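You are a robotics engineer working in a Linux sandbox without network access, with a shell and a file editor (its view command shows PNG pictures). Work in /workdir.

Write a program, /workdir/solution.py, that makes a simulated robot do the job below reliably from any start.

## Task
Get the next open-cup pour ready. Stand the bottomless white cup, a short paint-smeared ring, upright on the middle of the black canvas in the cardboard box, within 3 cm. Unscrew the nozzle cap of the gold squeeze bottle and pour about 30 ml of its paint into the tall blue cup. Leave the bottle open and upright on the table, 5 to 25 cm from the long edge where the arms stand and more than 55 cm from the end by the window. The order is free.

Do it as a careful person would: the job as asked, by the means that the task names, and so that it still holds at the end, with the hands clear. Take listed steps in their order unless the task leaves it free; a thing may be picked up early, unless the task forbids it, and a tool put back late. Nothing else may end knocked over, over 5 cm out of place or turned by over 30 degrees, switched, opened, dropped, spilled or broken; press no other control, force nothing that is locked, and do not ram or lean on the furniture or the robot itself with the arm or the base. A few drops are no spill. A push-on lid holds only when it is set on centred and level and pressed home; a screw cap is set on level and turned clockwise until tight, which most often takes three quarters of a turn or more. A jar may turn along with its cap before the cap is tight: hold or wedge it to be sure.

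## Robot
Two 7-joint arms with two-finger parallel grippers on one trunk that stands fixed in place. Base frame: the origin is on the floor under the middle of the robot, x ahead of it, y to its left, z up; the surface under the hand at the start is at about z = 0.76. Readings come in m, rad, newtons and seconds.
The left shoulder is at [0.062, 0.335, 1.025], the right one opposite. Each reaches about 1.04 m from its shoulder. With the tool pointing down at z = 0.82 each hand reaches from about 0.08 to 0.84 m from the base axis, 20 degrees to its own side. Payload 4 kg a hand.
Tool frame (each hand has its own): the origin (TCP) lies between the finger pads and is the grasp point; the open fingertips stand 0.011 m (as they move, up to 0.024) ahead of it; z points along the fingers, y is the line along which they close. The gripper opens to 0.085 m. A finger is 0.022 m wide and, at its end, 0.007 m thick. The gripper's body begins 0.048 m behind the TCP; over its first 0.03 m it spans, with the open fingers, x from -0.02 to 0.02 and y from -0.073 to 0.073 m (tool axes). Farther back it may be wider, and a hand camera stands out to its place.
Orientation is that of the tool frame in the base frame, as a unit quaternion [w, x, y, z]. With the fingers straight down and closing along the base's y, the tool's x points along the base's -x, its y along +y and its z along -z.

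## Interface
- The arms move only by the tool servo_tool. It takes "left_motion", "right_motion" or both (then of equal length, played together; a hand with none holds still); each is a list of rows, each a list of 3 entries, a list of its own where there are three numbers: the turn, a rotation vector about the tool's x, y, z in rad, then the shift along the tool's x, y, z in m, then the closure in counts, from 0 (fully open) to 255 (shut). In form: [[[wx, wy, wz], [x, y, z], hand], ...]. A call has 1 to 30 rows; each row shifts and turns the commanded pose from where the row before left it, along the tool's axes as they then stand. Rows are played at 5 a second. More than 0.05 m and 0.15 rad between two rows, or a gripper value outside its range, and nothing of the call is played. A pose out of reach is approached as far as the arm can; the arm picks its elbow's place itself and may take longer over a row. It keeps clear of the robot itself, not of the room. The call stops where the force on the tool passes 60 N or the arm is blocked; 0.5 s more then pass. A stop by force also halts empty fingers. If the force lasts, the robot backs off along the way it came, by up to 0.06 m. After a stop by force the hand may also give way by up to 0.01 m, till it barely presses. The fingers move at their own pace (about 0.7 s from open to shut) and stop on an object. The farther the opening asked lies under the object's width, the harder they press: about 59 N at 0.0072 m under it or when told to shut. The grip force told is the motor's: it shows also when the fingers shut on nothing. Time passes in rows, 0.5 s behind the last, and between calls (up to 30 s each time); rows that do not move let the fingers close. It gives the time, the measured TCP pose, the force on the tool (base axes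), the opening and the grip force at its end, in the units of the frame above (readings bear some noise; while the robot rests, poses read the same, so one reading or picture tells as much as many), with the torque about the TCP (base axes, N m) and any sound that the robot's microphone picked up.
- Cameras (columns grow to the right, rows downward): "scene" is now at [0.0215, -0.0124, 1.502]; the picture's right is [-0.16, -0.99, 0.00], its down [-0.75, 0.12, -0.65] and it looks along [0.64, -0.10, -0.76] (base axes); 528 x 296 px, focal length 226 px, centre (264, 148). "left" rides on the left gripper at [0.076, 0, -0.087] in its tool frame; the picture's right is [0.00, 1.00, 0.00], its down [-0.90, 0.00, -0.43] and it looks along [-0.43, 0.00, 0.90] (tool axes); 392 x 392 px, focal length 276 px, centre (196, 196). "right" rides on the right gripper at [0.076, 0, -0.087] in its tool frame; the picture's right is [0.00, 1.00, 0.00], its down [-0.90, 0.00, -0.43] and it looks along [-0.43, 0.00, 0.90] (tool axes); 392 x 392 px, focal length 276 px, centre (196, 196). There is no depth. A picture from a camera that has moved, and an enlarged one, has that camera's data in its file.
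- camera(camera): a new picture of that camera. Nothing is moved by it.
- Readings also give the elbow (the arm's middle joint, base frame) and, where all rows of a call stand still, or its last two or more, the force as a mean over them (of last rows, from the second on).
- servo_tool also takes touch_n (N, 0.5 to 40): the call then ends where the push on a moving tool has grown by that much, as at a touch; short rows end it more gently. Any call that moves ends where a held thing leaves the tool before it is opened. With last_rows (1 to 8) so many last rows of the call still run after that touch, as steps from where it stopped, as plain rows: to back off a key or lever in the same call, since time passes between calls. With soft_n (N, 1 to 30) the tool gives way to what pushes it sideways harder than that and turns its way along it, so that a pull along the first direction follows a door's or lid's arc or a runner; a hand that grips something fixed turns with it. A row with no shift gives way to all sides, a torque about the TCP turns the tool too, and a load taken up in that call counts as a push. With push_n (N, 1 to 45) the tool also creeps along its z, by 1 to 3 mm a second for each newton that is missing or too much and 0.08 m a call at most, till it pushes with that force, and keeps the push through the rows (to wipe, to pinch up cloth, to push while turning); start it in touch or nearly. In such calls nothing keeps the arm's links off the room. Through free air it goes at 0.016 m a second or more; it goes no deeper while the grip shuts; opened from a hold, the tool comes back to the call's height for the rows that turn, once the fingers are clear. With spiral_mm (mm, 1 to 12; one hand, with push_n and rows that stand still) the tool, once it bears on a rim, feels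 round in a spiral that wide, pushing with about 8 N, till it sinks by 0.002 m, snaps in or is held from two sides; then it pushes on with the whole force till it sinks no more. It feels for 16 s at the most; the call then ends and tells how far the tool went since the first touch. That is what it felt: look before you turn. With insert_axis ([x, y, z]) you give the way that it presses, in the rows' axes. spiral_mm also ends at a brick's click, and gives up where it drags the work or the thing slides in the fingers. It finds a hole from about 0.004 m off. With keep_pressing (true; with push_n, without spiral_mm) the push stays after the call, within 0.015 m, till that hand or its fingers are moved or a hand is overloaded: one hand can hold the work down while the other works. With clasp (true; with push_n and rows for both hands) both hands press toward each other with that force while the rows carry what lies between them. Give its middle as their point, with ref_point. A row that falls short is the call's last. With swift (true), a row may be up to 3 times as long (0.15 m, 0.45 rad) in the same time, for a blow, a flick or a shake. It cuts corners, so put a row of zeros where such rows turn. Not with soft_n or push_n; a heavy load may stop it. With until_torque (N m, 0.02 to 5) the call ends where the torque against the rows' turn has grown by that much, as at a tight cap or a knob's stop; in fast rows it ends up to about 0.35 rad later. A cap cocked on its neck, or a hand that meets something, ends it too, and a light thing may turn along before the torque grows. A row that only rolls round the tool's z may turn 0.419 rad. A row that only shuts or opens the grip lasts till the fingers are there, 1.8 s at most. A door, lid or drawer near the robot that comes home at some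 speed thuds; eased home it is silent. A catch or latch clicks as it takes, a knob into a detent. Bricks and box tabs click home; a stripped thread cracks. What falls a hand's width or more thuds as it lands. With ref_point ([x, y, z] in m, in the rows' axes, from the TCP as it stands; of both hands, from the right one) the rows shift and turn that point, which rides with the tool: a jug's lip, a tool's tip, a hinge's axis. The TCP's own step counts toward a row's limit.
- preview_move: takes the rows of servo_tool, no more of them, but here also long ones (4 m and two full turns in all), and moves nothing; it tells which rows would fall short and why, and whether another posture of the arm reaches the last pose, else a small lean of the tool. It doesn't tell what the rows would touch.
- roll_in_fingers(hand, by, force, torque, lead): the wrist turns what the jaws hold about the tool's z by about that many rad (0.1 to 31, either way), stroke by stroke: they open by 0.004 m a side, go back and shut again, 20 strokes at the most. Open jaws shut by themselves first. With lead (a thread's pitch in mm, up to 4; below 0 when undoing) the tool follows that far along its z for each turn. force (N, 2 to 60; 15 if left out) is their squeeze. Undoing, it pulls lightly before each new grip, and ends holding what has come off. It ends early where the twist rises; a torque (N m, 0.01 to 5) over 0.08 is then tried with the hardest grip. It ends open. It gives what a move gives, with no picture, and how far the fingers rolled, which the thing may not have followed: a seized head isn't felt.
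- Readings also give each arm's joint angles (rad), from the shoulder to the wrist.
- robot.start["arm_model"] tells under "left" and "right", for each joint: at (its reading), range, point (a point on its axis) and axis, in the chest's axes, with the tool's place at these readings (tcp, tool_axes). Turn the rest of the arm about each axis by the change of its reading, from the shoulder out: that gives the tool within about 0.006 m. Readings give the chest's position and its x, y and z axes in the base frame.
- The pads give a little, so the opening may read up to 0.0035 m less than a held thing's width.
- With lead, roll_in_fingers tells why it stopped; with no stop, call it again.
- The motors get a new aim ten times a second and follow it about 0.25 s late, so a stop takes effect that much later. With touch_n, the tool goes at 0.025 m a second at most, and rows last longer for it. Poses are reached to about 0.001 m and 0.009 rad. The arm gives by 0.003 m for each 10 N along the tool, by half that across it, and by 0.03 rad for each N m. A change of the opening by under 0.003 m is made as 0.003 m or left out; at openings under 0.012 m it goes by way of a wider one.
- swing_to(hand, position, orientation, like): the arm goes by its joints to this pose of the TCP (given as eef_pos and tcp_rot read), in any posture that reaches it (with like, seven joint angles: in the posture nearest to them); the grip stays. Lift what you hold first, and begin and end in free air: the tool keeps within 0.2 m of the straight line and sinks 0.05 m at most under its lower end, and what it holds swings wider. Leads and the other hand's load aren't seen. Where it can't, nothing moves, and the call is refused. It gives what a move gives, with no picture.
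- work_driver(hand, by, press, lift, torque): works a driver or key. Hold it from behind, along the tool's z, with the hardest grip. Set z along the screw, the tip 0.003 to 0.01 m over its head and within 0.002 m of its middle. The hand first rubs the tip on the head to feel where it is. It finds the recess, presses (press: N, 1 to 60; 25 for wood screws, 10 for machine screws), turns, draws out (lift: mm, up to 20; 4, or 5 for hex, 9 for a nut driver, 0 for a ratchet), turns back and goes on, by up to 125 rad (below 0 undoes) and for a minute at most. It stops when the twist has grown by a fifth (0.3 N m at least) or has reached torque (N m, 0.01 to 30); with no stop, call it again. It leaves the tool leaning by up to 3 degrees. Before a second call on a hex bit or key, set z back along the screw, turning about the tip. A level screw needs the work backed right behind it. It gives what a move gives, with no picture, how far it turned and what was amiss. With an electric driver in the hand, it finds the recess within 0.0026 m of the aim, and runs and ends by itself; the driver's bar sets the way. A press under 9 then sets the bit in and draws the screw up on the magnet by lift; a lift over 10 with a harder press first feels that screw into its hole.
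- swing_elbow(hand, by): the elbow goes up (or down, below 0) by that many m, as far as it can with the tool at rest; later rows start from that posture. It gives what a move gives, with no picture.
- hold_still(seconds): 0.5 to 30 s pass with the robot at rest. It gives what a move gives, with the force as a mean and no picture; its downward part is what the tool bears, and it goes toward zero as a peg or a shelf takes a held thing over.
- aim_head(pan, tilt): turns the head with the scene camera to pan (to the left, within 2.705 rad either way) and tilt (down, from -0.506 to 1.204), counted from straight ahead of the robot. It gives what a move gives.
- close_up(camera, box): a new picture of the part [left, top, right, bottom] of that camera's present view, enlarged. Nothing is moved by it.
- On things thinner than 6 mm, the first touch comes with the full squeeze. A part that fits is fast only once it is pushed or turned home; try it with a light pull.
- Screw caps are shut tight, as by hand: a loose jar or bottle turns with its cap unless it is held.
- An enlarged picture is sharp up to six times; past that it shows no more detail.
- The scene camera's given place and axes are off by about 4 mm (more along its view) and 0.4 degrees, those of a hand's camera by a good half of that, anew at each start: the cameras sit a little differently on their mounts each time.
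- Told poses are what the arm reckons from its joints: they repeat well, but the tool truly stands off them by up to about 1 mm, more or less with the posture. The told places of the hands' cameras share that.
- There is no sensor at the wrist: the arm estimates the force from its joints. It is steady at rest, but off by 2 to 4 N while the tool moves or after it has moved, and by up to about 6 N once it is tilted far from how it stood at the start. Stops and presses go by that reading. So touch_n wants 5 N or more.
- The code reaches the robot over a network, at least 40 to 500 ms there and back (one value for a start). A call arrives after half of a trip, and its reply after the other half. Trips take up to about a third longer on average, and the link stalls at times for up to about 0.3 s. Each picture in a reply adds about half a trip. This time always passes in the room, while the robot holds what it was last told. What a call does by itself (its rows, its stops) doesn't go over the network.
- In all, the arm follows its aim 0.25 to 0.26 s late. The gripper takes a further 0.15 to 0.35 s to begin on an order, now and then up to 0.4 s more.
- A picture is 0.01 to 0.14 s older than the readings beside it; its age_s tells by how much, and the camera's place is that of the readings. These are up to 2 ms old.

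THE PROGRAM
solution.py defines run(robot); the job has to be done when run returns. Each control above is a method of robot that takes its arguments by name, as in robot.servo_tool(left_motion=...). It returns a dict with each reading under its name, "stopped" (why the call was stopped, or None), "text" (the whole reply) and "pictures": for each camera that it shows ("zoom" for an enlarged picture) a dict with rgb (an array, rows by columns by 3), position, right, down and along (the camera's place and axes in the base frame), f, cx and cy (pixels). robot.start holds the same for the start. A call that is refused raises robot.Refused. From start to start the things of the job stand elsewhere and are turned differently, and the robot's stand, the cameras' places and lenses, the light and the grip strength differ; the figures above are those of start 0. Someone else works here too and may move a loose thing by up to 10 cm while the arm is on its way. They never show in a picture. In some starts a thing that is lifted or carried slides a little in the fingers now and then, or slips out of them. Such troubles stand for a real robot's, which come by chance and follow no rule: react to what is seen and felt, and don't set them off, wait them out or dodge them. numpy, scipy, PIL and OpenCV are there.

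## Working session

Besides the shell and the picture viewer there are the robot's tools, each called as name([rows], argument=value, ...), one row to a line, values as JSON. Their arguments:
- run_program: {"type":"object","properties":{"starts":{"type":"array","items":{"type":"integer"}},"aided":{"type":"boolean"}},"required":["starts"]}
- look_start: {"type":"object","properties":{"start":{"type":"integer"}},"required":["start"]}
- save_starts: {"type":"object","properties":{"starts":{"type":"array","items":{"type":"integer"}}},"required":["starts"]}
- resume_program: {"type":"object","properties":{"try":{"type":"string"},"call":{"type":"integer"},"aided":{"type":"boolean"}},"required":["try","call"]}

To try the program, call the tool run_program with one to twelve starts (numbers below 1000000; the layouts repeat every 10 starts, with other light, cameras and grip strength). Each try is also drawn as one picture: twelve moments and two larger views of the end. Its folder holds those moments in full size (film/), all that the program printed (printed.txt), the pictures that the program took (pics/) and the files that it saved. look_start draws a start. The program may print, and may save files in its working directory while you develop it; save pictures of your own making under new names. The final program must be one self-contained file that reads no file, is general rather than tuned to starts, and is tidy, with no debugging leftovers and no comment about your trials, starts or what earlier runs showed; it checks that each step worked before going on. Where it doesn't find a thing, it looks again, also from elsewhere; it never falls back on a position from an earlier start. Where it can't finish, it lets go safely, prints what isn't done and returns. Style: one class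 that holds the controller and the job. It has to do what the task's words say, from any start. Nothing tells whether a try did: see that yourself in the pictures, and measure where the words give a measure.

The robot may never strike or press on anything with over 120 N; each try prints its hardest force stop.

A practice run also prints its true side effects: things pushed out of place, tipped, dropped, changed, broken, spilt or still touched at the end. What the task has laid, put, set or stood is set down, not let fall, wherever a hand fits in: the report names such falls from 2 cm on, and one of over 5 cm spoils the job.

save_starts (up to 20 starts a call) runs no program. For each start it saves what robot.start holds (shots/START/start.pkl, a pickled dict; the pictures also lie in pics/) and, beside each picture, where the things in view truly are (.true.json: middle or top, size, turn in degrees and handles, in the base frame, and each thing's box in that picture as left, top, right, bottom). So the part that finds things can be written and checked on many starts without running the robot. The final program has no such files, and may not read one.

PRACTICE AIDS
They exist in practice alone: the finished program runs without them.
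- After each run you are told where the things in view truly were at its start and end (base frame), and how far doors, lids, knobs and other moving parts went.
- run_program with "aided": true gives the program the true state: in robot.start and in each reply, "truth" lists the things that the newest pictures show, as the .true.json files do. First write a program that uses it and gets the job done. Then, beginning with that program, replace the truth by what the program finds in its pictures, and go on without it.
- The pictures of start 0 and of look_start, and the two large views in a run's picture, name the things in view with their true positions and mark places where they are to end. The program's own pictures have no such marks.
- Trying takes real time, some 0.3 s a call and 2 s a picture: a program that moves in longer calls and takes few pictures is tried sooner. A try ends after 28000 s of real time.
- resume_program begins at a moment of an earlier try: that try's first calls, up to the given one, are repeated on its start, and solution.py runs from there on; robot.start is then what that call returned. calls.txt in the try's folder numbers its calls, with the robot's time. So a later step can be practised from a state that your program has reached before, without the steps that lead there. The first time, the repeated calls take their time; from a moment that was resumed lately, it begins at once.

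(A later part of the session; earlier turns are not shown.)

run_program(starts=[21,27,24,26], aided=true)

```text
start 21: the program ran to its end; ended at 153 s after 120 calls; force stops 0; side effects: none; picture: runs/011_start21/film.png
truly, at the start (base frame, m): bottomless plastic cup middle [0.442, 0.029, 0.779], turned 128.0 degrees; wet black canvas middle [0.917, -0.053, 0.827], turned -48.0 degrees; gold paint bottle middle [0.447, -0.452, 0.839], turned 21.0 degrees; blue rinsing cup middle [0.371, -0.135, 0.815], turned 165.0 degrees; table front edge top [0.405, -0.25, 0.76], turned -90.0 degrees; gold paint bottle nozzle cap middle [0.447, -0.452, 0.928], turned 21.0 degrees
truly, at the end (base frame, m): bottomless plastic cup middle [0.914, -0.052, 0.868], turned 121.0 degrees; wet black canvas middle [0.917, -0.053, 0.827], turned -48.0 degrees; gold paint bottle middle [0.418, -0.28, 0.839], turned 12.0 degrees; blue rinsing cup middle [0.371, -0.135, 0.815], turned 165.0 degrees; table front edge top [0.405, -0.25, 0.76], turned -90.0 degrees; gold paint bottle nozzle cap middle [0.418, -0.28, 0.928], turned 12.0 degrees; black paint bottle nozzle cap middle [0.7, -0.609, 0.978], turned -105.0 degrees; black paint bottle middle [0.7, -0.609, 0.864], turned -105.0 degrees
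truly, parts that move: paint spinner turns from 0 (shut) to 360 (open) degrees: -0 at the start, -0.1 to -0 on the way, -0.1 at the end
place_ring: the ring is no longer where it was
open_bottle: the right hand did not get where it should (it fell short)
open_bottle: the right hand did not get where it should (it fell short)
open_bottle: the right hand did not get where it should (it fell short)
open_bottle: the right hand did not get where it should (it fell short)
Not done: opening the bottle; pouring.

start 27: the program ran to its end; ended at 249 s after 169 calls; force stops 0; side effects: gold bottle is still touched; picture: runs/011_start27/film.png
truly, at the start (base frame, m): bottomless plastic cup middle [0.311, 0.228, 0.779], turned 114.0 degrees; wet black canvas middle [0.918, 0.047, 0.827], turned -48.0 degrees; gold paint bottle middle [0.503, 0.001, 0.839], turned 133.0 degrees; blue rinsing cup middle [0.33, 0.336, 0.815], turned 85.0 degrees; table front edge top [0.405, -0.15, 0.76], turned -90.0 degrees; gold paint bottle nozzle cap middle [0.503, 0.001, 0.928], turned 133.0 degrees; black paint bottle nozzle cap middle [0.7, -0.36, 0.978], turned -105.0 degrees; black paint bottle middle [0.7, -0.36, 0.864], turned -105.0 degrees
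truly, at the end (base frame, m): bottomless plastic cup middle [0.334, 0.2, 0.779], turned 115.0 degrees; wet black canvas middle [0.918, 0.047, 0.827], turned -48.0 degrees; gold paint bottle middle [0.424, 0.138, 0.84], turned 165.0 degrees; blue rinsing cup middle [0.33, 0.336, 0.815], turned 85.0 degrees; table front edge top [0.405, -0.15, 0.76], turned -90.0 degrees; gold paint bottle nozzle cap middle [0.453, 0.439, 0.783], turned 149.0 degrees
truly, parts that move: paint spinner turns from 0 (shut) to 360 (open) degrees: -0 at the start, -0 to -0 on the way, -0 at the end
place_ring: the left arm did not finish its swing
place_ring: the left arm did not finish its swing
place_ring: the left arm did not finish its swing
place_ring: the left arm did not finish its swing
leave_bottle: the bottle did not come to stand
leave_bottle: the bottle did not come to stand
leave_bottle: the bottle did not come to stand
leave_bottle: the bottle did not come to stand
Not done: standing the ring on the canvas; leaving the bottle in its place.

start 24: the program ran to its end; ended at 222 s after 112 calls; force stops 0; side effects: none; picture: runs/011_start24/film.png
truly, at the start (base frame, m): bottomless plastic cup middle [0.554, 0.163, 0.779], turned -152.0 degrees; wet black canvas middle [0.967, -0.003, 0.827], turned -48.0 degrees; gold paint bottle middle [0.404, -0.318, 0.839], turned -131.0 degrees; blue rinsing cup middle [0.38, -0.013, 0.815], turned -179.0 degrees; table front edge top [0.455, -0.2, 0.76], turned -90.0 degrees; gold paint bottle nozzle cap middle [0.404, -0.318, 0.928], turned -131.0 degrees; black paint bottle nozzle cap middle [0.75, -0.448, 0.978], turned -105.0 degrees; black paint bottle middle [0.75, -0.448, 0.864], turned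 -105.0 degrees
truly, at the end (base frame, m): bottomless plastic cup middle [0.964, -0.002, 0.868], turned 177.0 degrees; wet black canvas middle [0.968, -0.003, 0.827], turned -48.0 degrees; gold paint bottle middle [0.494, -0.108, 0.839], turned -136.0 degrees; blue rinsing cup middle [0.38, -0.013, 0.815], turned -179.0 degrees; table front edge top [0.455, -0.2, 0.76], turned -90.0 degrees; black paint bottle nozzle cap middle [0.75, -0.448, 0.978], turned -105.0 degrees; black paint bottle middle [0.75, -0.448, 0.864], turned -105.0 degrees
truly, parts that move: paint spinner turns from 0 (shut) to 360 (open) degrees: -0 at the start, -0 to -0 on the way, 0 at the end
The job is done.

start 26: the program ran to its end; ended at 182 s after 169 calls; force stops 0; side effects: gold bottle is still touched; picture: runs/011_start26/film.png
truly, at the start (base frame, m): bottomless plastic cup middle [0.449, 0.114, 0.779], turned -105.0 degrees; wet black canvas middle [0.868, 0.047, 0.827], turned -48.0 degrees; gold paint bottle middle [0.341, -0.166, 0.839], turned 20.0 degrees; blue rinsing cup middle [0.261, 0.194, 0.815], turned 112.0 degrees; table front edge top [0.355, -0.15, 0.76], turned -90.0 degrees; gold paint bottle nozzle cap middle [0.341, -0.166, 0.928], turned 20.0 degrees; black paint bottle nozzle cap middle [0.65, -0.494, 0.978], turned -105.0 degrees
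truly, at the end (base frame, m): bottomless plastic cup middle [0.406, 0.039, 0.779], turned -105.0 degrees; wet black canvas middle [0.868, 0.047, 0.827], turned -48.0 degrees; gold paint bottle middle [0.371, -0.188, 0.84], turned 31.0 degrees; blue rinsing cup middle [0.261, 0.194, 0.815], turned 112.0 degrees; table front edge top [0.355, -0.15, 0.76], turned -90.0 degrees; gold paint bottle nozzle cap middle [0.371, -0.182, 0.929], turned 31.0 degrees; black paint bottle middle [0.65, -0.494, 0.864], turned -105.0 degrees; black paint bottle nozzle cap middle [0.65, -0.494, 0.978], turned -105.0 degrees
truly, parts that move: paint spinner turns from 0 (shut) to 360 (open) degrees: -0 at the start, -0 to -0 on the way, -0 at the end
place_ring: the left arm did not finish its swing
place_ring: the left arm did not finish its swing
place_ring: the left arm did not finish its swing
place_ring: the left arm did not finish its swing
put_aside: the ring slipped out of the fingers
open_bottle: the right hand did not get where it should (it fell short)
open_bottle: the bottle did not come to stand
open_bottle: the bottle did not come to stand
open_bottle: the bottle did not come to stand
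leave_bottle: the bottle did not come to stand
leave_bottle: the bottle did not come to stand
leave_bottle: the bottle did not come to stand
leave_bottle: the bottle did not come to stand
Not done: standing the ring on the canvas; opening the bottle; pouring; leaving the bottle in its place.
```

```bash
cd /workdir/runs; cat > ../dev/lg.sh <<'E'
#!/bin/bash
grep -v "camera {\|close_up {" /workdir/runs/$1/log.txt | sed -e 's/np.float64//g; s/servo_tool//; s/  */ /g; s/the force on the tool changed by as much as you asked.*/TOUCH/' | cut -c1-${4:-215} | sed -n "${2:-1},${3:-400}p"
E
chmod +x ../dev/lg.sh; ../dev/lg.sh 011_start21 1 95
```

```text
1 1.3 get_ready>park>move right [0.3346, -0.4284, 1.2073] q [-0.24 -0.04 0.11 1.38 0. 1.8 -2.8 ] el 1.445 F [0.7, 0.3, -0.1] op 0.0853 0.1 
2 18.1 park>swing>go swing_to right [0.4199, -0.4799, 1.1502] q [-1.11 0.69 -0.1 1.57 2.09 -2.04 -0.77] el 1.35 F [-1.6, 1.4, -2.0] op 0.0853 0.0 
3 18.8 get_ready>park>move left [0.4562, -0.061, 1.1203] q [ 0.88 0.63 0.27 0.74 -0.16 1.78 2.45] el 1.363 F [-1.4, 1.2, -0.4] op 0.0853 0.1 
4 32.1 park>swing>go swing_to left [0.3798, 0.4608, 1.1499] q [-0.97 0.33 0.06 1.55 2.38 -1.9 -0.9 ] el 1.422 F [-0.1, -0.1, -3.2] op 0.0853 0.1 
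5 33.5 get_ready>aim_head aim_head {'pan': 0.0, 'tilt': 0.92}
 table True 0.2680000000000001 -5.551115123125783e-17 ((-0.9599999999999995), (0.4300000000000017)) 0.30100000000000016 {'name': 'table front edge', 'top': [0.405, -0.25, 0.76], 'size': [1.24, 0.25], 'yaw': -90.0}
 spot cup [ 0.3633 -0.1419] [0.94] err [-7.7331 -6.8646] true [ 0.371 -0.135 0.815]
 spot cup [ 0.3641 -0.142 ] [0.97] err [-6.9164 -6.9675] true [ 0.371 -0.135 0.815]
 spot bottle [ 0.4427 -0.4646] [0.86] err [ -4.3318 -12.5543] true [ 0.447 -0.452 0.839]
 spot bottle [ 0.4396 -0.4613] [0.85] err [-7.3758 -9.3053] true [ 0.447 -0.452 0.839]
 spot cup [ 0.3638 -0.1419] [0.93] err [-7.1725 -6.8943] true [ 0.371 -0.135 0.815]
 spot bottle [ 0.4426 -0.4645] [0.85] err [ -4.4123 -12.4777] true [ 0.447 -0.452 0.839]
 spot ring [0.4434 0.0228] [0.86, 0.47, 0.71, 0.53] err [ 1.4388 -6.1906] true [0.442 0.029 0.779]
 spot ring [0.437 0.0232] [0.92] err [-4.9878 -5.8104] true [0.442 0.029 0.779]
 choose take the ring [((0.039), 0.002)] -80 of 10
16 38.8 pick_ring>swing>go swing_to left [0.4216, 0.1108, 1.1] q [-0.12 0.1 -0.1 1.92 2.22 -1.16 -1.32] el 1.4441 F [0.0, -1.6, -3.2] op 0.0853 0.0 
17 39.6 place_ring>pick_ring>grip left [0.4216, 0.1109, 1.1001] q [-0.12 0.09 -0.1 1.92 2.22 -1.16 -1.32] el 1.4442 F [0.0, -1.6, -3.0] op 0.0853 0.1 
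19 41.8 place_ring>pick_ring>move left [0.4216, 0.1118, 0.8654] q [-0.07 0.59 -0.06 2.26 1.69 -0.8 -0.39] el 1.3741 F [-0.2, -0.3, -3.0] op 0.0853 0.0 
 spot ring [0.4435 0.0255] [0.89] err [ 1.4608 -3.5033] true [0.442 0.029 0.779]
 MOVED bottomless plastic cup [0.442, 0.029, 0.779] -> [0.469, -0.009, 0.779] tilt 0
21 43.0 place_ring>pick_ring>move left [0.4342, 0.0762, 0.8314] q [ 0. 0.71 -0.1 2.23 1.51 -0.74 -0.26] el 1.345 F [-0.4, 0.6, -3.2] op 0.0853 0.0 
 MOVED bottomless plastic cup [0.469, -0.009, 0.779] -> [0.474, -0.016, 0.779] tilt 0
 spot ring [ 0.4678 -0.0103] [0.95, 0.15] err [-6.2087 5.6807] true [ 0.474 -0.016 0.779]
 MOVED bottomless plastic cup [0.474, -0.016, 0.779] -> [0.478, -0.023, 0.779] tilt 0
26 45.9 park>move left [0.4341, 0.0773, 1.1207] q [ 0.04 0.1 -0.04 1.85 2.23 -1.13 -1.44] el 1.4431 F [0.6, -0.2, -4.0] op 0.0853 0.1 
27 49.4 park>swing>go swing_to left [0.3798, 0.4597, 1.1504] q [-0.98 0.33 0.04 1.55 2.39 -1.89 -0.91] el 1.4231 F [0.4, 0.1, -2.9] op 0.0853 0.1 
 spot cup [ 0.3638 -0.1423] [0.97] err [-7.2303 -7.31 ] true [ 0.371 -0.135 0.815]
 spot bottle [ 0.4424 -0.4643] [0.86] err [ -4.6084 -12.255 ] true [ 0.447 -0.452 0.839]
 spot ring [ 0.4775 -0.0314] [0.85, 0.43, 0.62, 0.58] err [-0.5449 -8.3779] true [ 0.478 -0.023 0.779]
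 spot ring [ 0.4734 -0.029 ] [0.95] err [-4.6259 -6.0297] true [ 0.478 -0.023 0.779]
 choose take the ring [((0.025), 0.002)] -20 of 5
33 58.5 pick_ring>swing>go swing_to left [0.3896, 0.0011, 1.1003] q [ 0.74 -0.01 -0.39 2.03 0.95 0.7 -1.42] el 1.446 F [1.4, -0.3, -2.2] op 0.0853 0.1 
34 59.3 place_ring>pick_ring>grip left [0.3898, 0.0012, 1.1001] q [ 0.74 -0.01 -0.39 2.03 0.95 0.7 -1.42] el 1.446 F [1.4, -0.4, -2.0] op 0.0853 0.1 
36 61.7 place_ring>pick_ring>move left [0.389, 0.002, 0.8646] q [ 0.8 0.62 -0.45 2.41 2.1 0.95 -2.78] el 1.3699 F [0.3, 0.4, -2.1] op 0.0853 0.0 
 spot ring [ 0.4838 -0.0244] [0.98] err [ 5.7681 -1.3636] true [ 0.478 -0.023 0.779]
38 62.8 place_ring>pick_ring>move left [0.4364, -0.0059, 0.8324] q [ 0.71 0.74 -0.41 2.33 2.25 0.94 -2.78] el 1.338 F [2.0, -1.4, -1.2] op 0.0853 0.2 
 spot ring [ 0.483 -0.0246] [0.97] err [ 5.0079 -1.5622] true [ 0.478 -0.023 0.779]
40 63.8 place_ring>pick_ring>move left [0.4336, -0.0071, 0.8326] q [ 0.72 0.74 -0.42 2.33 2.24 0.95 -2.78] el 1.338 F [2.3, -2.0, -1.2] op 0.0853 0.0 
41 67.2 place_ring>pick_ring left [0.483, -0.0247, 0.7847] q [ 0.66 0.89 -0.37 2.19 2.38 0.94 -2.79] el 1.2911 F [0.8, 0.0, -1.5] op 0.0853 0.1 
42 68.5 pick_ring>take>grip left [0.4827, -0.0248, 0.7852] q [ 0.66 0.89 -0.37 2.19 2.38 0.94 -2.79] el 1.291 F [0.9, 0.0, 0.5] op 0.0564 4.4 
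 MOVED bottomless plastic cup [0.479, -0.024, 0.779] -> [0.479, -0.024, 0.843] tilt 0
44 70.4 place_ring>pick_ring>move left [0.4828, -0.0243, 0.8495] q [ 0.66 0.7 -0.37 2.19 2.24 0.79 -2.65] el 1.3489 F [1.4, -1.0, -1.5] op 0.0564 5.2 
 MOVED bottomless plastic cup [0.48, -0.024, 0.844] -> [0.48, -0.025, 1.094] tilt 0
46 73.0 place_ring>pick_ring>move left [0.4827, -0.0258, 1.1004] q [ 0.57 0.17 -0.42 1.85 0.98 0.62 -1.28] el 1.4399 F [2.4, -1.2, -0.7] op 0.0564 4.5 
 MOVED bottomless plastic cup [0.48, -0.025, 1.094] -> [0.641, 0.07, 1.114] tilt 0
47 77.6 place_ring>swing>go swing_to left [0.6436, 0.0699, 1.1198] q [ 0.4 0.27 -0.02 1.64 0.02 0.4 -0.01] el 1.4299 F [2.2, -1.2, -3.0] op 0.0564 4.6 
 MOVED bottomless plastic cup [0.641, 0.07, 1.114] -> [0.823, -0.013, 0.985] tilt 0
49 79.9 place_ring>move left [0.8255, -0.0134, 0.9911] q [ 0.4 0.84 -0.02 1.09 0.01 0.37 0. ] el 1.306 F [1.7, -1.1, -0.6] op 0.0564 4.6 
 MOVED bottomless plastic cup [0.823, -0.013, 0.985] -> [0.896, -0.043, 0.914] tilt 0
51 81.5 place_ring>move left [0.8986, -0.0437, 0.9197] q [ 0.41 1.14 -0.01 0.66 0. 0.5 0. ] el 1.2 F [1.5, -0.3, -2.3] op 0.0564 4.5 
 MOVED bottomless plastic cup [0.896, -0.043, 0.914] -> [0.914, -0.052, 0.887] tilt 0
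52 82.7 place_ring>set_down>move left [0.9165, -0.0525, 0.893] q [ 0.42 1.25 -0.01 0.5 0. 0.55 0. ] el 1.158 F [2.2, 0.5, -2.0] op 0.0564 4.9 
 MOVED bottomless plastic cup [0.914, -0.052, 0.887] -> [0.914, -0.052, 0.868] tilt 0
53 85.2 place_ring>set_down left [0.9175, -0.0534, 0.8738] q [ 0.42 1.28 0. 0.5 0.01 0.53 -0. ] el 1.1472 F [2.0, -2.5, 0.4] op 0.0564 5.4 stopped in row 9 (left hand): the force on the tool changed by as much as wa
54 86.4 place_ring>release>grip left [0.9175, -0.0534, 0.8737] q [ 0.42 1.28 0. 0.5 0.01 0.53 -0. ] el 1.1472 F [1.6, -2.7, -1.0] op 0.0853 0.0 
55 88.0 place_ring>move left [0.8706, -0.0316, 0.9194] q [ 0.41 1.04 -0.01 0.89 0.01 0.37 -0. ] el 1.237 F [1.3, -0.9, -3.0] op 0.0853 0.2 
57 89.5 place_ring>move left [0.808, -0.0041, 0.9997] q [ 0.41 0.78 -0.01 1.17 0.02 0.35 -0.01] el 1.3231 F [0.9, -1.7, -2.9] op 0.0853 0.1 
59 91.7 place_ring>move left [0.6441, 0.0707, 1.1213] q [ 0.36 0.27 -0.06 1.63 0.01 0.4 0.01] el 1.4299 F [1.9, -0.3, -1.5] op 0.0853 0.0 
61 92.6 place_ring>park>move left [0.6445, 0.0704, 1.1209] q [ 0.36 0.27 -0.06 1.63 0.01 0.4 0.01] el 1.4299 F [1.9, -0.3, -1.7] op 0.0853 0.0 
62 100.3 park>swing>go swing_to left [0.3797, 0.4602, 1.1497] q [-0.98 0.33 0.04 1.55 2.39 -1.89 -0.91] el 1.423 F [1.2, -1.7, -3.2] op 0.0853 0.1 
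 spot cup [ 0.3641 -0.1422] [0.96] err [-6.9434 -7.2062] true [ 0.371 -0.135 0.815]
 spot bottle [ 0.4422 -0.4642] [0.85] err [ -4.7992 -12.2097] true [ 0.447 -0.452 0.839]
 spot bottle [ 0.4396 -0.4613] [0.85] err [-7.354 -9.2837] true [ 0.447 -0.452 0.839]
 choose take the bottle [((0.047), 0.001)] 70 of 13
66 102.2 open_bottle>hold_bottle>grip right [0.42, -0.4798, 1.1503] q [-1.11 0.69 -0.1 1.57 2.09 -2.04 -0.77] el 1.35 F [-1.7, 1.8, -1.8] op 0.0751 0.0 
67 104.0 open_bottle>hold_bottle>move right [0.402, -0.5647, 1.0348] q [-1.4 1.06 -0.48 1.34 2.4 -1.89 -0.83] el 1.2339 F [-1.3, 1.2, -1.7] op 0.0751 0.1 
69 105.8 open_bottle>hold_bottle>move right [0.4027, -0.5649, 0.8349] q [-1.34 1.43 -0.4 1.2 2.55 -1.78 -0.61] el 1.0852 F [-1.2, 1.2, -2.0] op 0.0751 0.1 
 spot bottle [ 0.4465 -0.4519] [0.84] err [-0.5186 0.0791] true [ 0.447 -0.452 0.839]
71 107.4 open_bottle>hold_bottle>move right [0.4259, -0.5077, 0.8352] q [-1.29 1.39 -0.4 1.38 2.5 -1.62 -0.55] el 1.102 F [-1.7, 1.2, -0.8] op 0.0751 0.0 
 spot bottle [ 0.4475 -0.4521] [0.8] err [ 0.5178 -0.0721] true [ 0.447 -0.452 0.839]
73 109.3 open_bottle>hold_bottle>move right [0.4474, -0.4523, 0.8346] q [-1.25 1.38 -0.45 1.52 2.47 -1.47 -0.5 ] el 1.106 F [-2.0, 0.6, -3.3] op 0.0751 0.1 
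74 111.2 hold_bottle>take>grip right [0.4473, -0.4523, 0.8347] q [-1.25 1.38 -0.46 1.52 2.47 -1.47 -0.5 ] el 1.106 F [-2.1, 0.4, -3.0] op 0.0504 63.6 
 spot cup [ 0.3636 -0.1419] [0.9] err [-7.4034 -6.8776] true [ 0.371 -0.135 0.815]
 choose open the bottle [((0.065), (0.028))] (array([0.448, 0.12 ]), 30) of 77
 MOVED gold paint bottle [0.447, -0.452, 0.839] -> [0.447, -0.453, 0.979] tilt 1
 MOVED gold paint bottle nozzle cap [0.447, -0.452, 0.929] -> [0.448, -0.453, 1.069] tilt 1
77 114.0 bring_bottle_into_reach>stand_bottle>move right [0.4476, -0.4526, 0.9748] q [-1.29 1.09 -0.52 1.64 2.37 -1.55 -0.65] el 1.2242 F [-0.1, 1.3, -4.3] op 0.0504 64.0 
 MOVED gold paint bottle [0.447, -0.453, 0.979] -> [0.447, -0.2, 0.979] tilt 0
 MOVED gold paint bottle nozzle cap [0.448, -0.453, 1.069] -> [0.448, -0.2, 1.069] tilt 0
78 117.1 bring_bottle_into_reach>stand_bottle>move right [0.4474, -0.1999, 0.9746] q [-1.22 1.36 -1. 2.53 1.16 -0.64 0.66] el 1.1192 F [-0.9, -0.4, -1.1] op 0.0504 63.6 
79 118.1 stand_bottle>move>raise_elbow swing_elbow right [0.4479, -0.2002, 0.9745] q [-1.18 1.29 -0.92 2.53 1.23 -0.74 0.59] el 1.1459 F [-2.5, 0.3, -1.3] op 0.0504 63.6 
80 119.1 bring_bottle_into_reach>stand_bottle>move right [0.4475, -0.1991, 0.9751] q [-1.24 1.41 -1.07 2.53 1.09 -0.57 0.73] el 1.097 F [-0.9, 0.3, -2.9] op 0.0504 63.2 
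 spot cup [ 0.364 -0.1424] [0.96] err [-6.9938 -7.4098] true [ 0.371 -0.135 0.815]
 choose open the bottle [((0.065), (0.02))] (array([0.448, 0.12 ]), 30) of 77
85 120.7 bring_bottle_into_reach>stand_bottle>move right [0.4476, -0.199, 0.9749] q [-1.24 1.41 -1.07 2.53 1.09 -0.57 0.73] el 1.0959 F [-1.0, 0.4, -2.9] op 0.0504 63.7 
86 121.5 bring_bottle_into_reach>stand_bottle>move right [0.4478, -0.1979, 0.9747] q [-1.25 1.44 -1.1 2.53 1.04 -0.53 0.78] el 1.0839 F [-0.8, 2.1, -3.1] op 0.0504 63.2 
87 122.6 stand_bottle>move>raise_elbow swing_elbow right [0.4479, -0.1978, 0.9747] q [-1.2 1.35 -0.99 2.53 1.16 -0.66 0.66] el 1.123 F [-0.6, -0.3, -2.2] op 0.0504 63.6 
88 123.5 bring_bottle_into_reach>stand_bottle>move right [0.4478, -0.1966, 0.9751] q [-1.25 1.46 -1.11 2.53 1. -0.52 0.82] el 1.078 F [-2.0, 0.1, -2.1] op 0.0504 63.2 
 spot cup [ 0.3641 -0.1424] [0.96] err [-6.8649 -7.372 ] true [ 0.371 -0.135 0.815]
 choose open the bottle [((0.065), (0.02))] (array([0.448, 0.12 ]), 30) of 77
93 125.2 bring_bottle_into_reach>stand_bottle>move right [0.4478, -0.1964, 0.9751] q [-1.25 1.46 -1.11 2.53 1. -0.52 0.82] el 1.078 F [-2.1, 0.1, -2.1] op 0.0504 63.5 
94 126.1 bring_bottle_into_reach>stand_bottle>move right [0.4484, -0.1957, 0.975] q [-1.26 1.48 -1.13 2.54 0.96 -0.5 0.87] el 1.068 F [-1.0, 0.2, -3.6] op 0.0504 63.2 
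95 127.4 stand_bottle>move>raise_elbow swing_elbow right [0.4481, -0.1957, 0.9747] q [-1.2 1.36 -1. 2.54 1.14 -0.66 0.69] el 1.1162 F [-0.6, 1.2, -2.9] op 0.0504 64.1 
96 128.3 bring_bottle_into_reach>stand_bottle>move right [0.4488, -0.194, 0.9755] q [-1.25 1.48 -1.13 2.53 0.97 -0.51 0.86] el 1.069 F [-1.2, 0.0, -4.8] op 0.0504 63.9 
 spot cup [ 0.3642 -0.1424] [0.93] err [-6.819 -7.4337] true [ 0.371 -0.135 0.815]
```

```bash
cd /workdir/runs; ../dev/lg.sh 011_start27 1 400 235 | grep -v "spot cup\|spot bottle\|MOVED gold paint bottle nozzle" | sed -n '8,48p;75,125p'
```

```text
 spot ring [0.311 0.2326] [0.94] err [-0.0499 4.6407] true [0.311 0.228 0.779]
 choose take the ring [((0.048), 0.006)] 70 of 8
16 ['pick_ring', 'swing', 'go'] REFUSED swing_to was refused: it found no way there; nothing moved
17 ['pick_ring', 'swing', 'go'] REFUSED swing_to was refused: it found no way there; nothing moved
18 45.5 pick_ring>swing>go swing_to left [0.4001, 0.3006, 1.1497] q [ 0.18 0.06 0.11 1.47 -0.01 1.61 3.07] el 1.4451 F [2.2, -1.1, -0.8] op 0.0853 0.1 
19 56.3 pick_ring>swing>go swing_to left [0.2805, 0.1488, 1.1001] q [ 1.18 0.31 -0.06 1.64 -2.62 -1.86 0.65] el 1.4252 F [0.8, 1.7, 1.1] op 0.0853 0.1 
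20 57.1 place_ring>pick_ring>grip left [0.2806, 0.1489, 1.1001] q [ 1.18 0.31 -0.06 1.64 -2.62 -1.86 0.65] el 1.4252 F [0.9, 1.5, 1.1] op 0.0853 0.1 
22 59.4 place_ring>pick_ring>move left [0.2792, 0.1507, 0.8651] q [ 1.19 0.7 -0.04 1.94 -2.6 -1.27 0.31] el 1.3471 F [-0.4, 2.1, 2.3] op 0.0853 0.1 
 spot ring [0.3119 0.2285] [0.98] err [0.9101 0.4846] true [0.311 0.228 0.779]
24 60.6 place_ring>pick_ring>move left [0.2945, 0.1783, 0.8317] q [ 1.17 0.76 0. 2.02 -2.55 -1.13 0.28] el 1.3309 F [-0.3, 0.3, 3.2] op 0.0853 0.1 
 spot ring [0.3122 0.2284] [0.94] err [1.1521 0.3886] true [0.311 0.228 0.779]
26 61.5 place_ring>pick_ring>move left [0.2945, 0.1801, 0.8321] q [ 1.17 0.74 0. 2.04 -2.54 -1.12 0.27] el 1.3339 F [-0.6, 0.4, 1.1] op 0.0853 0.0 
27 64.9 place_ring>pick_ring left [0.3119, 0.2283, 0.7838] q [ 1.11 0.85 0.06 2.15 -2.41 -0.91 0.18] el 1.3031 F [-0.3, 1.7, 1.9] op 0.0853 0.1 
28 66.5 pick_ring>take>grip left [0.3118, 0.2281, 0.7849] q [ 1.11 0.85 0.06 2.15 -2.41 -0.91 0.18] el 1.3039 F [-0.8, 1.5, 2.1] op 0.0568 4.7 
 MOVED bottomless plastic cup [0.312, 0.228, 0.78] -> [0.313, 0.229, 0.845] tilt 0
30 68.4 place_ring>pick_ring>move left [0.313, 0.2284, 0.8503] q [ 1.1 0.66 0.04 2.15 -2.47 -1.05 0.3 ] el 1.3558 F [0.9, 1.1, 1.0] op 0.0568 4.8 
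 MOVED bottomless plastic cup [0.313, 0.229, 0.845] -> [0.312, 0.228, 1.092] tilt 1
32 70.8 place_ring>pick_ring>move left [0.3117, 0.2274, 1.1003] q [ 1.05 0.18 -0.02 1.82 -2.54 -1.74 0.76] el 1.438 F [1.4, 1.9, 0.2] op 0.056 4.0 
33 ['place_ring', 'swing', 'go'] REFUSED swing_to was refused: it found no way there; nothing moved
34 ['place_ring', 'swing', 'go'] REFUSED swing_to was refused: it found no way there; nothing moved
35 ['place_ring', 'swing', 'go'] REFUSED swing_to was refused: it found no way there; nothing moved
41 ['place_ring', 'swing', 'go'] REFUSED swing_to was refused: it found no way there; nothing moved
42 ['place_ring', 'swing', 'go'] REFUSED swing_to was refused: it found no way there; nothing moved
43 ['place_ring', 'swing', 'go'] REFUSED swing_to was refused: it found no way there; nothing moved
49 ['place_ring', 'swing', 'go'] REFUSED swing_to was refused: it found no way there; nothing moved
50 ['place_ring', 'swing', 'go'] REFUSED swing_to was refused: it found no way there; nothing moved
51 ['place_ring', 'swing', 'go'] REFUSED swing_to was refused: it found no way there; nothing moved
57 ['place_ring', 'swing', 'go'] REFUSED swing_to was refused: it found no way there; nothing moved
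58 ['place_ring', 'swing', 'go'] REFUSED swing_to was refused: it found no way there; nothing moved
59 ['place_ring', 'swing', 'go'] REFUSED swing_to was refused: it found no way there; nothing moved
 choose put the ring down [((0.066), (0.001))] [0.334 0.2 0.785] of 39
 MOVED bottomless plastic cup [0.312, 0.228, 1.091] -> [0.335, 0.2, 1.09] tilt 0
64 75.7 put_aside>move left [0.3348, 0.1993, 1.0986] q [ 1.08 0.27 0.04 1.71 -2.54 -1.74 0.8 ] el 1.43 F [-0.1, 3.1, 2.0] op 0.056 4.3 
 MOVED bottomless plastic cup [0.335, 0.2, 1.09] -> [0.334, 0.201, 0.797] tilt 0
65 79.3 put_aside>set_down>move left [0.3341, 0.2006, 0.8054] q [ 1.1 0.82 0.06 2.04 -2.46 -1.02 0.3 ] el 1.3131 F [-0.2, 2.9, 1.3] op 0.056 4.6 
 MOVED bottomless plastic cup [0.334, 0.201, 0.797] -> [0.334, 0.202, 0.78] tilt 0
66 81.6 put_aside>set_down left [0.3341, 0.201, 0.7879] q [ 1.09 0.85 0.06 2.04 -2.45 -0.98 0.26] el 1.301 F [0.4, 1.6, 3.2] op 0.056 4.2 stopped in row 8 (left hand): the force on the tool changed by as much as was asked; the commande
67 83.0 put_aside>release>grip left [0.3339, 0.2003, 0.7878] q [ 1.09 0.85 0.06 2.03 -2.45 -0.98 0.27] el 1.301 F [-0.1, 1.3, 3.4] op 0.0853 0.0 
68 85.5 put_aside>move left [0.3348, 0.1992, 1.1007] q [ 1.05 0.26 0. 1.71 -2.53 -1.75 0.8 ] el 1.4321 F [0.5, 1.1, 0.9] op 0.0853 0.1 
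69 86.3 hold_bottle>park>move left [0.3345, 0.1992, 1.1195] q [ 1.05 0.24 0. 1.67 -2.52 -1.8 0.83] el 1.4329 F [1.0, 0.4, -1.5] op 0.0853 0.1 
70 103.2 park>swing>go swing_to left [0.3798, 0.4603, 1.15] q [-0.98 0.33 0.04 1.55 2.39 -1.89 -0.9 ] el 1.4231 F [2.3, -1.6, -0.9] op 0.0853 0.0 
103 177.3 put_aside>set_down>move left [0.4546, 0.4403, 0.8034] q [ 0.38 0.79 1.01 1.99 -0.9 0.88 -1.84] el 1.3159 F [1.4, -1.5, 0.9] op 0.0364 57.6 
104 179.6 open_bottle>put_aside>set_down left [0.4537, 0.439, 0.7849] q [ 0.36 0.82 0.97 2. -0.94 0.84 -1.8 ] el 1.307 F [2.3, -0.1, 2.9] op 0.0364 57.1 stopped in row 9 (left hand): the force on the tool changed by as much as was aske
105 180.8 put_aside>release>grip left [0.4537, 0.439, 0.7849] q [ 0.36 0.82 0.97 2. -0.94 0.84 -1.8 ] el 1.307 F [2.4, 0.0, 2.4] op 0.0603 0.1 
106 182.6 open_bottle>put_aside>move left [0.4537, 0.4405, 0.9757] q [ 0.57 0.53 1.28 1.76 -0.54 1.25 -2.12] el 1.3848 F [-0.4, -0.3, -0.2] op 0.0603 0.0 
 choose pour [((0.041), 0.0)] (90, -1, 90) of 35
108 184.0 pour>move left [0.4542, 0.4404, 1.0597] q [ 0.62 0.46 1.36 1.57 -0.45 1.48 -2.21] el 1.4 F [1.2, 0.6, -2.4] op 0.0603 0.0 
109 196.5 pour>swing>go swing_to left [0.329, 0.4673, 1.1054] q [-0.83 0.26 0.05 1.55 2.74 -1.81 -0.7 ] el 1.4321 F [3.9, -1.4, -0.3] op 0.0603 0.1 
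110 197.7 pour>move left [0.3284, 0.4661, 1.0346] q [-0.82 0.31 0.06 1.71 2.75 -1.62 -0.61] el 1.4248 F [1.1, 2.1, 1.1] op 0.0603 0.1 
112 198.6 pour>move left [0.3304, 0.4659, 1.035] q [-0.82 0.31 0.06 1.7 2.75 -1.62 -0.61] el 1.4248 F [0.7, 1.8, 0.6] op 0.0603 0.1 
 MOVED gold paint bottle [0.415, 0.043, 0.84] -> [0.449, 0.339, 0.973] tilt 2
115 203.2 pour>move right [0.4483, 0.3386, 0.9721] q [ 0.54 1.08 -0.35 1.53 1.03 -1. -0.28] el 1.225 F [2.3, 1.3, 1.4] op 0.0496 53.3 
 MOVED gold paint bottle [0.45, 0.338, 0.973] -> [0.412, 0.335, 0.92] tilt 55
118 205.9 pour>move right [0.4109, 0.3373, 0.9203] q [ 0.71 1.12 -0.13 1.62 0.87 -1.21 0.74] el 1.2079 F [1.1, 1.7, 0.1] op 0.0496 52.7 
 MOVED gold paint bottle [0.412, 0.335, 0.92] -> [0.451, 0.337, 0.971] tilt 3
122 208.7 pour>move right [0.45, 0.3389, 0.9728] q [ 0.54 1.08 -0.35 1.53 1.04 -1. -0.28] el 1.2251 F [1.6, 1.4, 1.0] op 0.0496 52.6 
123 209.9 pour>park>grip left [0.3304, 0.466, 1.035] q [-0.82 0.31 0.06 1.7 2.75 -1.62 -0.61] el 1.4248 F [0.6, 1.6, 0.2] op 0.0752 0.0 
124 211.1 pour>park>move left [0.3302, 0.4658, 1.1209] q [-0.81 0.25 0.07 1.51 2.73 -1.86 -0.71] el 1.433 F [0.7, -0.4, -2.2] op 0.0752 0.1 
125 212.9 park>swing>go swing_to left [0.38, 0.4601, 1.15] q [-0.98 0.33 0.04 1.55 2.39 -1.89 -0.9 ] el 1.423 F [2.3, -0.7, -2.6] op 0.0752 0.1 
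 choose leave the bottle [((0.04), (0.006))] (array([0.424, 0.14 ]), 90) of 121
 MOVED gold paint bottle [0.45, 0.337, 0.971] -> [0.451, 0.337, 0.864] tilt 3
127 215.4 leave_bottle>stand_bottle>move right [0.4501, 0.3386, 0.8651] q [ 0.55 1.31 -0.33 1.44 1.04 -1.08 -0.16] el 1.1371 F [1.6, 1.2, 1.6] op 0.0496 52.6 
 MOVED gold paint bottle [0.451, 0.337, 0.864] -> [0.424, 0.138, 0.865] tilt 3
128 218.0 leave_bottle>stand_bottle>move right [0.4238, 0.1398, 0.8659] q [ 0.25 1.22 -0.22 1.92 1.24 -1.37 0.05] el 1.1721 F [1.7, 1.6, 0.7] op 0.0496 52.8 
 MOVED gold paint bottle [0.424, 0.138, 0.864] -> [0.424, 0.138, 0.853] tilt 3
130 219.0 stand_bottle>set_down>move right [0.4238, 0.1402, 0.854] q [ 0.25 1.25 -0.22 1.9 1.24 -1.38 0.07] el 1.1599 F [1.6, 1.6, 1.7] op 0.0496 52.7 
 MOVED gold paint bottle [0.424, 0.138, 0.853] -> [0.425, 0.138, 0.84] tilt 3
131 221.1 leave_bottle>stand_bottle>set_down right [0.424, 0.1404, 0.8412] q [ 0.25 1.28 -0.22 1.88 1.25 -1.38 0.08] el 1.1481 F [1.8, -0.1, 2.7] op 0.0496 52.8 stopped in row 8 (right hand): the force on the tool changed by as much as
132 222.4 leave_bottle>stand_bottle>set_down right [0.4239, 0.1401, 0.8412] q [ 0.25 1.28 -0.22 1.89 1.25 -1.38 0.08] el 1.1481 F [1.2, 0.5, 2.4] op 0.0496 52.8 stopped in row 4 (right hand): the force on the tool changed by as much as
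133 223.7 leave_bottle>stand_bottle>set_down right [0.4239, 0.1401, 0.8412] q [ 0.25 1.28 -0.22 1.89 1.25 -1.38 0.08] el 1.148 F [1.5, 1.0, 3.4] op 0.0496 53.1 stopped in row 3 (right hand): the force on the tool changed by as much as 
 choose leave the bottle [((0.04), (0.0))] (array([0.424, 0.14 ]), 90) of 121
 MOVED gold paint bottle [0.424, 0.138, 0.84] -> [0.424, 0.137, 0.864] tilt 3
138 225.8 leave_bottle>stand_bottle>move right [0.4237, 0.1394, 0.8656] q [ 0.24 1.22 -0.23 1.92 1.24 -1.36 0.06] el 1.1711 F [1.7, 1.6, -0.3] op 0.0496 52.9 
139 226.6 leave_bottle>stand_bottle>move right [0.4238, 0.1407, 0.8648] q [ 0.24 1.22 -0.23 1.92 1.24 -1.36 0.06] el 1.17 F [1.3, 1.6, 0.0] op 0.0496 52.8 
 MOVED gold paint bottle [0.425, 0.139, 0.863] -> [0.425, 0.138, 0.853] tilt 3
141 227.5 stand_bottle>set_down>move right [0.4247, 0.14, 0.8539] q [ 0.24 1.25 -0.23 1.91 1.24 -1.36 0.08] el 1.159 F [0.2, 1.2, 1.4] op 0.0496 53.0 
 MOVED gold paint bottle [0.425, 0.138, 0.853] -> [0.424, 0.138, 0.84] tilt 3
142 229.6 leave_bottle>stand_bottle>set_down right [0.424, 0.1406, 0.8411] q [ 0.24 1.28 -0.23 1.88 1.25 -1.37 0.08] el 1.147 F [0.9, 1.4, 2.7] op 0.0496 53.2 stopped in row 8 (right hand): the force on the tool changed by as much as w
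143 230.9 leave_bottle>stand_bottle>set_down right [0.4239, 0.1403, 0.841] q [ 0.24 1.28 -0.23 1.89 1.25 -1.36 0.09] el 1.1469 F [1.4, 1.0, 2.9] op 0.0496 53.7 stopped in row 3 (right hand): the force on the tool changed by as much as 
144 232.1 leave_bottle>stand_bottle>set_down right [0.4239, 0.1403, 0.841] q [ 0.24 1.28 -0.23 1.89 1.25 -1.36 0.09] el 1.147 F [1.5, 1.3, 2.8] op 0.0496 52.5 stopped in row 3 (right hand): the force on the tool changed by as much as w
 choose leave the bottle [((0.04), (0.0))] (array([0.424, 0.14 ]), 90) of 121
 MOVED gold paint bottle [0.424, 0.138, 0.84] -> [0.425, 0.138, 0.864] tilt 3
149 234.4 leave_bottle>stand_bottle>move right [0.4244, 0.1403, 0.8652] q [ 0.23 1.22 -0.24 1.92 1.25 -1.35 0.06] el 1.1699 F [1.1, 2.0, 0.8] op 0.0496 52.2 
150 235.2 leave_bottle>stand_bottle>move right [0.4235, 0.1403, 0.8652] q [ 0.23 1.22 -0.25 1.92 1.25 -1.35 0.06] el 1.1699 F [0.5, 2.2, 1.2] op 0.0496 53.0 
 MOVED gold paint bottle [0.424, 0.138, 0.864] -> [0.424, 0.137, 0.853] tilt 3
152 236.1 stand_bottle>set_down>move right [0.424, 0.1391, 0.8547] q [ 0.23 1.25 -0.24 1.91 1.25 -1.35 0.08] el 1.159 F [1.8, 1.2, 1.1] op 0.0496 53.7 
 MOVED gold paint bottle [0.424, 0.137, 0.853] -> [0.425, 0.138, 0.84] tilt 3
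153 238.1 leave_bottle>stand_bottle>set_down right [0.4242, 0.1399, 0.8413] q [ 0.23 1.28 -0.24 1.88 1.26 -1.36 0.09] el 1.1458 F [1.7, 1.2, 3.1] op 0.0496 53.3 stopped in row 7 (right hand): the force on the tool changed by as much as
154 239.4 leave_bottle>stand_bottle>set_down right [0.4242, 0.1399, 0.8412] q [ 0.23 1.28 -0.24 1.88 1.26 -1.35 0.09] el 1.1458 F [2.1, 0.6, 3.5] op 0.0496 53.1 stopped in row 3 (right hand): the force on the tool changed by as much as
155 240.6 leave_bottle>stand_bottle>set_down right [0.4241, 0.1399, 0.8412] q [ 0.23 1.28 -0.24 1.88 1.26 -1.35 0.09] el 1.1459 F [2.3, 0.3, 3.7] op 0.0496 52.8 stopped in row 3 (right hand): the force on the tool changed by as much as
 choose leave the bottle [((0.04), (0.0))] (array([0.424, 0.14 ]), 90) of 121
 MOVED gold paint bottle [0.425, 0.138, 0.84] -> [0.424, 0.137, 0.864] tilt 3
```

```bash
cd /workdir/runs; ../dev/lg.sh 011_start26 1 400 225 | grep -v "spot cup\|spot bottle\|MOVED gold paint bottle nozzle\|REFUSED" | sed -n '8,62p'
```

```text
 spot ring [0.4504 0.1113] [0.98] err [ 1.3876 -2.6944] true [0.449 0.114 0.779]
 choose take the ring [((0.022), 0.003)] 10 of 5
16 51.1 pick_ring>swing>go swing_to left [0.3623, 0.0954, 1.1001] q [ 1.09 0.01 -0.21 2.02 -2.22 -1.2 1.28] el 1.4461 F [-0.4, 0.6, 1.9] op 0.0853 0.0 
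17 52.0 place_ring>pick_ring>grip left [0.3624, 0.0955, 1.1002] q [ 1.09 0.01 -0.21 2.02 -2.22 -1.2 1.28] el 1.4461 F [-0.4, 0.5, 2.0] op 0.0853 0.0 
19 54.6 place_ring>pick_ring>move left [0.3618, 0.0959, 0.8646] q [ 1.17 0.58 -0.17 2.39 -1.63 -0.93 0.24] el 1.3781 F [-1.7, 0.2, 0.5] op 0.0853 0.1 
 spot ring [0.451 0.1132] [1.0] err [ 1.9738 -0.7641] true [0.449 0.114 0.779]
21 56.0 place_ring>pick_ring>move left [0.4007, 0.1044, 0.8315] q [ 1.08 0.69 -0.11 2.38 -1.41 -0.89 0.12] el 1.351 F [0.9, 0.8, 1.1] op 0.0853 0.1 
 spot ring [0.45 0.1133] [0.99] err [ 1.0135 -0.7236] true [0.449 0.114 0.779]
23 57.3 place_ring>pick_ring>move left [0.3988, 0.1045, 0.8325] q [ 1.09 0.68 -0.11 2.38 -1.43 -0.89 0.12] el 1.3521 F [0.7, 0.6, 1.0] op 0.0853 0.1 
24 60.8 place_ring>pick_ring left [0.4499, 0.1127, 0.7845] q [ 0.96 0.84 -0.06 2.33 -1.17 -0.88 -0. ] el 1.3058 F [-1.3, 1.6, 3.6] op 0.0853 0.0 
25 62.3 pick_ring>take>grip left [0.4497, 0.1135, 0.7852] q [ 0.96 0.84 -0.06 2.33 -1.16 -0.88 -0.01] el 1.3072 F [-0.2, 1.2, 4.3] op 0.0569 4.9 
 MOVED bottomless plastic cup [0.45, 0.114, 0.779] -> [0.45, 0.113, 0.844] tilt 0
27 64.5 place_ring>pick_ring>move left [0.4493, 0.1128, 0.8498] q [ 0.98 0.62 -0.03 2.33 -1.34 -0.79 0.25] el 1.366 F [0.6, 0.4, 0.6] op 0.0569 5.8 
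 MOVED bottomless plastic cup [0.45, 0.113, 0.844] -> [0.451, 0.114, 1.094] tilt 0
29 67.2 place_ring>pick_ring>move left [0.4507, 0.1137, 1.1002] q [ 0.92 0.05 -0.08 1.97 -2.18 -0.99 1.47] el 1.4449 F [0.7, 1.0, -0.2] op 0.0569 5.3 
 choose put the ring down [((0.058), (0.003))] [0.4034 0.04 0.785 ] of 16
 MOVED bottomless plastic cup [0.451, 0.114, 1.094] -> [0.405, 0.04, 1.093] tilt 0
61 76.4 put_aside>move left [0.404, 0.0396, 1.099] q [ 1.06 0.17 -0.2 1.85 -2.19 -1.19 1.32] el 1.4401 F [-0.8, 2.5, 0.8] op 0.0569 5.2 
 MOVED bottomless plastic cup [0.405, 0.04, 1.093] -> [0.406, 0.039, 0.779] tilt 0
62 79.8 put_aside>set_down>move left [0.4039, 0.0399, 0.8217] q [ 1.18 0.74 -0.07 2.19 -1.59 -0.86 0.29] el 1.3359 F [-0.1, -0.6, 3.8] op 0.0551 0.1 stopped in row 15 (left hand): the held thing left the tool; the commanded p
66 82.0 park>grip left [0.4039, 0.0399, 0.8217] q [ 1.18 0.74 -0.07 2.19 -1.58 -0.86 0.29] el 1.3358 F [0.2, -0.9, 3.2] op 0.0752 0.1 
67 84.6 park>move left [0.4043, 0.039, 1.12] q [ 1.05 0.14 -0.2 1.8 -2.22 -1.22 1.38] el 1.4411 F [1.9, 0.3, 0.7] op 0.0752 0.1 
68 100.7 park>swing>go swing_to left [0.3799, 0.4599, 1.1502] q [-0.98 0.33 0.03 1.55 2.39 -1.89 -0.9 ] el 1.4231 F [1.5, -1.6, 0.2] op 0.0752 0.0 
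 choose take the bottle [((0.065), 0.0)] 80 of 7
72 103.2 open_bottle>hold_bottle>grip right [0.42, -0.4798, 1.15] q [-1.12 0.69 -0.11 1.57 2.09 -2.04 -0.78] el 1.3502 F [-0.2, 3.9, 0.1] op 0.0752 0.0 
73 106.1 open_bottle>hold_bottle>move right [0.3192, -0.2788, 1.0349] q [-1.16 0.75 -0.36 2.25 2.31 -1.5 -0.28] el 1.3339 F [-1.3, 1.5, 0.2] op 0.0752 0.0 
75 108.3 open_bottle>hold_bottle>move right [0.3189, -0.2797, 0.8341] q [-1.1 1.33 -0.26 2.09 2.41 -1.21 -0. ] el 1.1261 F [-1.0, 3.7, 0.0] op 0.0752 0.0 
77 109.9 open_bottle>hold_bottle>move right [0.332, -0.226, 0.8353] q [-1.03 1.37 -0.33 2.17 2.28 -1.07 0.07] el 1.109 F [-0.6, 4.1, -0.9] op 0.0752 0.1 
79 112.1 open_bottle>hold_bottle>move right [0.3414, -0.1666, 0.8359] q [-0.96 1.46 -0.44 2.25 2.11 -0.9 0.18] el 1.076 F [-0.6, 1.9, -1.7] op 0.0752 0.0 
80 113.6 hold_bottle>take>grip right [0.3414, -0.167, 0.836] q [-0.96 1.46 -0.44 2.25 2.11 -0.9 0.19] el 1.076 F [-0.6, 1.9, -1.7] op 0.0515 46.2 
 choose open the bottle [((0.062), (0.011))] (array([ 0.361, -0.2 ]), 90) of 138
 MOVED gold paint bottle [0.341, -0.166, 0.839] -> [0.342, -0.165, 0.868] tilt 0
83 115.6 bring_bottle_into_reach>stand_bottle>move right [0.3422, -0.1663, 0.8643] q [-0.96 1.38 -0.48 2.29 2.08 -0.91 0.16] el 1.1069 F [-3.0, 2.0, -2.8] op 0.0515 46.2 
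 MOVED gold paint bottle [0.342, -0.165, 0.868] -> [0.359, -0.197, 0.839] tilt 1
84 116.7 bring_bottle_into_reach>stand_bottle>move right [0.36, -0.1996, 0.8655] q [-0.87 1.29 -0.42 2.07 2.3 -1.15 -0.14] el 1.1449 F [-2.3, 0.7, 1.7] op 0.0515 34.7 
86 117.9 stand_bottle>set_down>move right [0.3596, -0.1997, 0.865] q [-0.87 1.29 -0.42 2.06 2.31 -1.16 -0.14] el 1.1439 F [-2.4, -1.7, 23.0] op 0.0515 46.6 
87 119.3 set_down>move>raise_elbow swing_elbow right [0.3598, -0.1996, 0.865] q [-0.68 1.23 -0.18 2.07 2.18 -1.36 0.02] el 1.1682 F [-3.6, -1.6, 23.8] op 0.0515 45.7 
88 120.2 stand_bottle>set_down>move right [0.3598, -0.199, 0.8644] q [-0.68 1.24 -0.18 2.06 2.18 -1.37 0.03] el 1.1628 F [-4.2, -3.1, 43.9] op 0.0515 46.2 
 choose open the bottle [((0.062), (0.0))] (array([ 0.3598, -0.199 ]), 90.11574889205613) of 138
93 122.7 bring_bottle_into_reach>stand_bottle>move right [0.3599, -0.1988, 0.8638] q [-0.67 1.23 -0.18 2.06 2.18 -1.36 0.02] el 1.168 F [-4.0, -1.1, 41.5] op 0.0515 45.8 
94 123.6 bring_bottle_into_reach>stand_bottle>move right [0.36, -0.1987, 0.8638] q [-0.68 1.23 -0.18 2.06 2.17 -1.36 0.02] el 1.168 F [-4.3, -0.4, 39.1] op 0.0515 45.9 
96 124.8 stand_bottle>set_down>move right [0.3601, -0.1985, 0.8627] q [-0.67 1.23 -0.17 2.06 2.17 -1.36 0.03] el 1.166 F [-3.4, -1.2, 44.8] op 0.0515 46.9 
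97 125.7 stand_bottle>set_down>move right [0.3599, -0.1991, 0.8618] q [-0.67 1.25 -0.17 2.05 2.17 -1.38 0.04] el 1.159 F [-3.2, 1.2, 44.2] op 0.0515 46.5 
98 128.5 bring_bottle_into_reach>stand_bottle>set_down right [0.3611, -0.2006, 0.8587] q [-0.66 1.3 -0.16 2.02 2.17 -1.43 0.06] el 1.1381 F [-2.0, 1.2, 1.1] op 0.0515 46.5 stopped in row 11 (right hand): the arm was blocked; 
99 129.8 bring_bottle_into_reach>stand_bottle>set_down right [0.3604, -0.1991, 0.8587] q [-0.66 1.29 -0.15 2.03 2.17 -1.42 0.06] el 1.1409 F [-2.1, 3.1, 1.1] op 0.0515 46.6 stopped in row 3 (right hand): the force on the tool
100 130.9 bring_bottle_into_reach>stand_bottle>set_down right [0.3603, -0.1998, 0.8586] q [-0.66 1.29 -0.15 2.03 2.17 -1.42 0.06] el 1.1441 F [-1.6, 2.5, 1.8] op 0.0515 46.3 stopped in row 3 (right hand): the force on the too
 choose open the bottle [((0.062), (0.0))] (array([ 0.3603, -0.1998]), 90.0036780449356) of 138
 MOVED gold paint bottle [0.36, -0.198, 0.839] -> [0.361, -0.2, 0.845] tilt 5
105 133.3 bring_bottle_into_reach>stand_bottle>move right [0.361, -0.1999, 0.8648] q [-0.65 1.2 -0.14 2.08 2.15 -1.38 0.04] el 1.177 F [-1.9, 1.3, -0.2] op 0.0515 45.9 
106 134.2 bring_bottle_into_reach>stand_bottle>move right [0.3603, -0.1999, 0.8653] q [-0.65 1.22 -0.14 2.07 2.16 -1.39 0.04] el 1.1719 F [-2.2, 0.7, 0.2] op 0.0515 47.0 
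 MOVED gold paint bottle [0.36, -0.199, 0.846] -> [0.36, -0.199, 0.84] tilt 4
108 135.4 stand_bottle>set_down>move right [0.3597, -0.1994, 0.8596] q [-0.65 1.24 -0.14 2.06 2.16 -1.38 0.05] el 1.1641 F [-1.2, -0.9, 10.5] op 0.0515 46.0 
109 136.6 bring_bottle_into_reach>stand_bottle>set_down right [0.3597, -0.1991, 0.8597] q [-0.65 1.23 -0.14 2.06 2.16 -1.38 0.05] el 1.165 F [-1.5, 0.5, -0.2] op 0.0515 46.3 stopped in row 3 (right hand): the force on the too
110 137.9 bring_bottle_into_reach>stand_bottle>set_down right [0.3595, -0.1991, 0.8596] q [-0.65 1.24 -0.14 2.06 2.16 -1.38 0.05] el 1.164 F [-2.2, 1.4, -0.4] op 0.0515 46.2 stopped in row 3 (right hand): the force on the too
111 139.2 bring_bottle_into_reach>stand_bottle>set_down right [0.3596, -0.1989, 0.8596] q [-0.65 1.23 -0.14 2.06 2.16 -1.38 0.05] el 1.1649 F [-2.6, 1.2, -0.4] op 0.0515 46.5 stopped in row 3 (right hand): the force on the to
```

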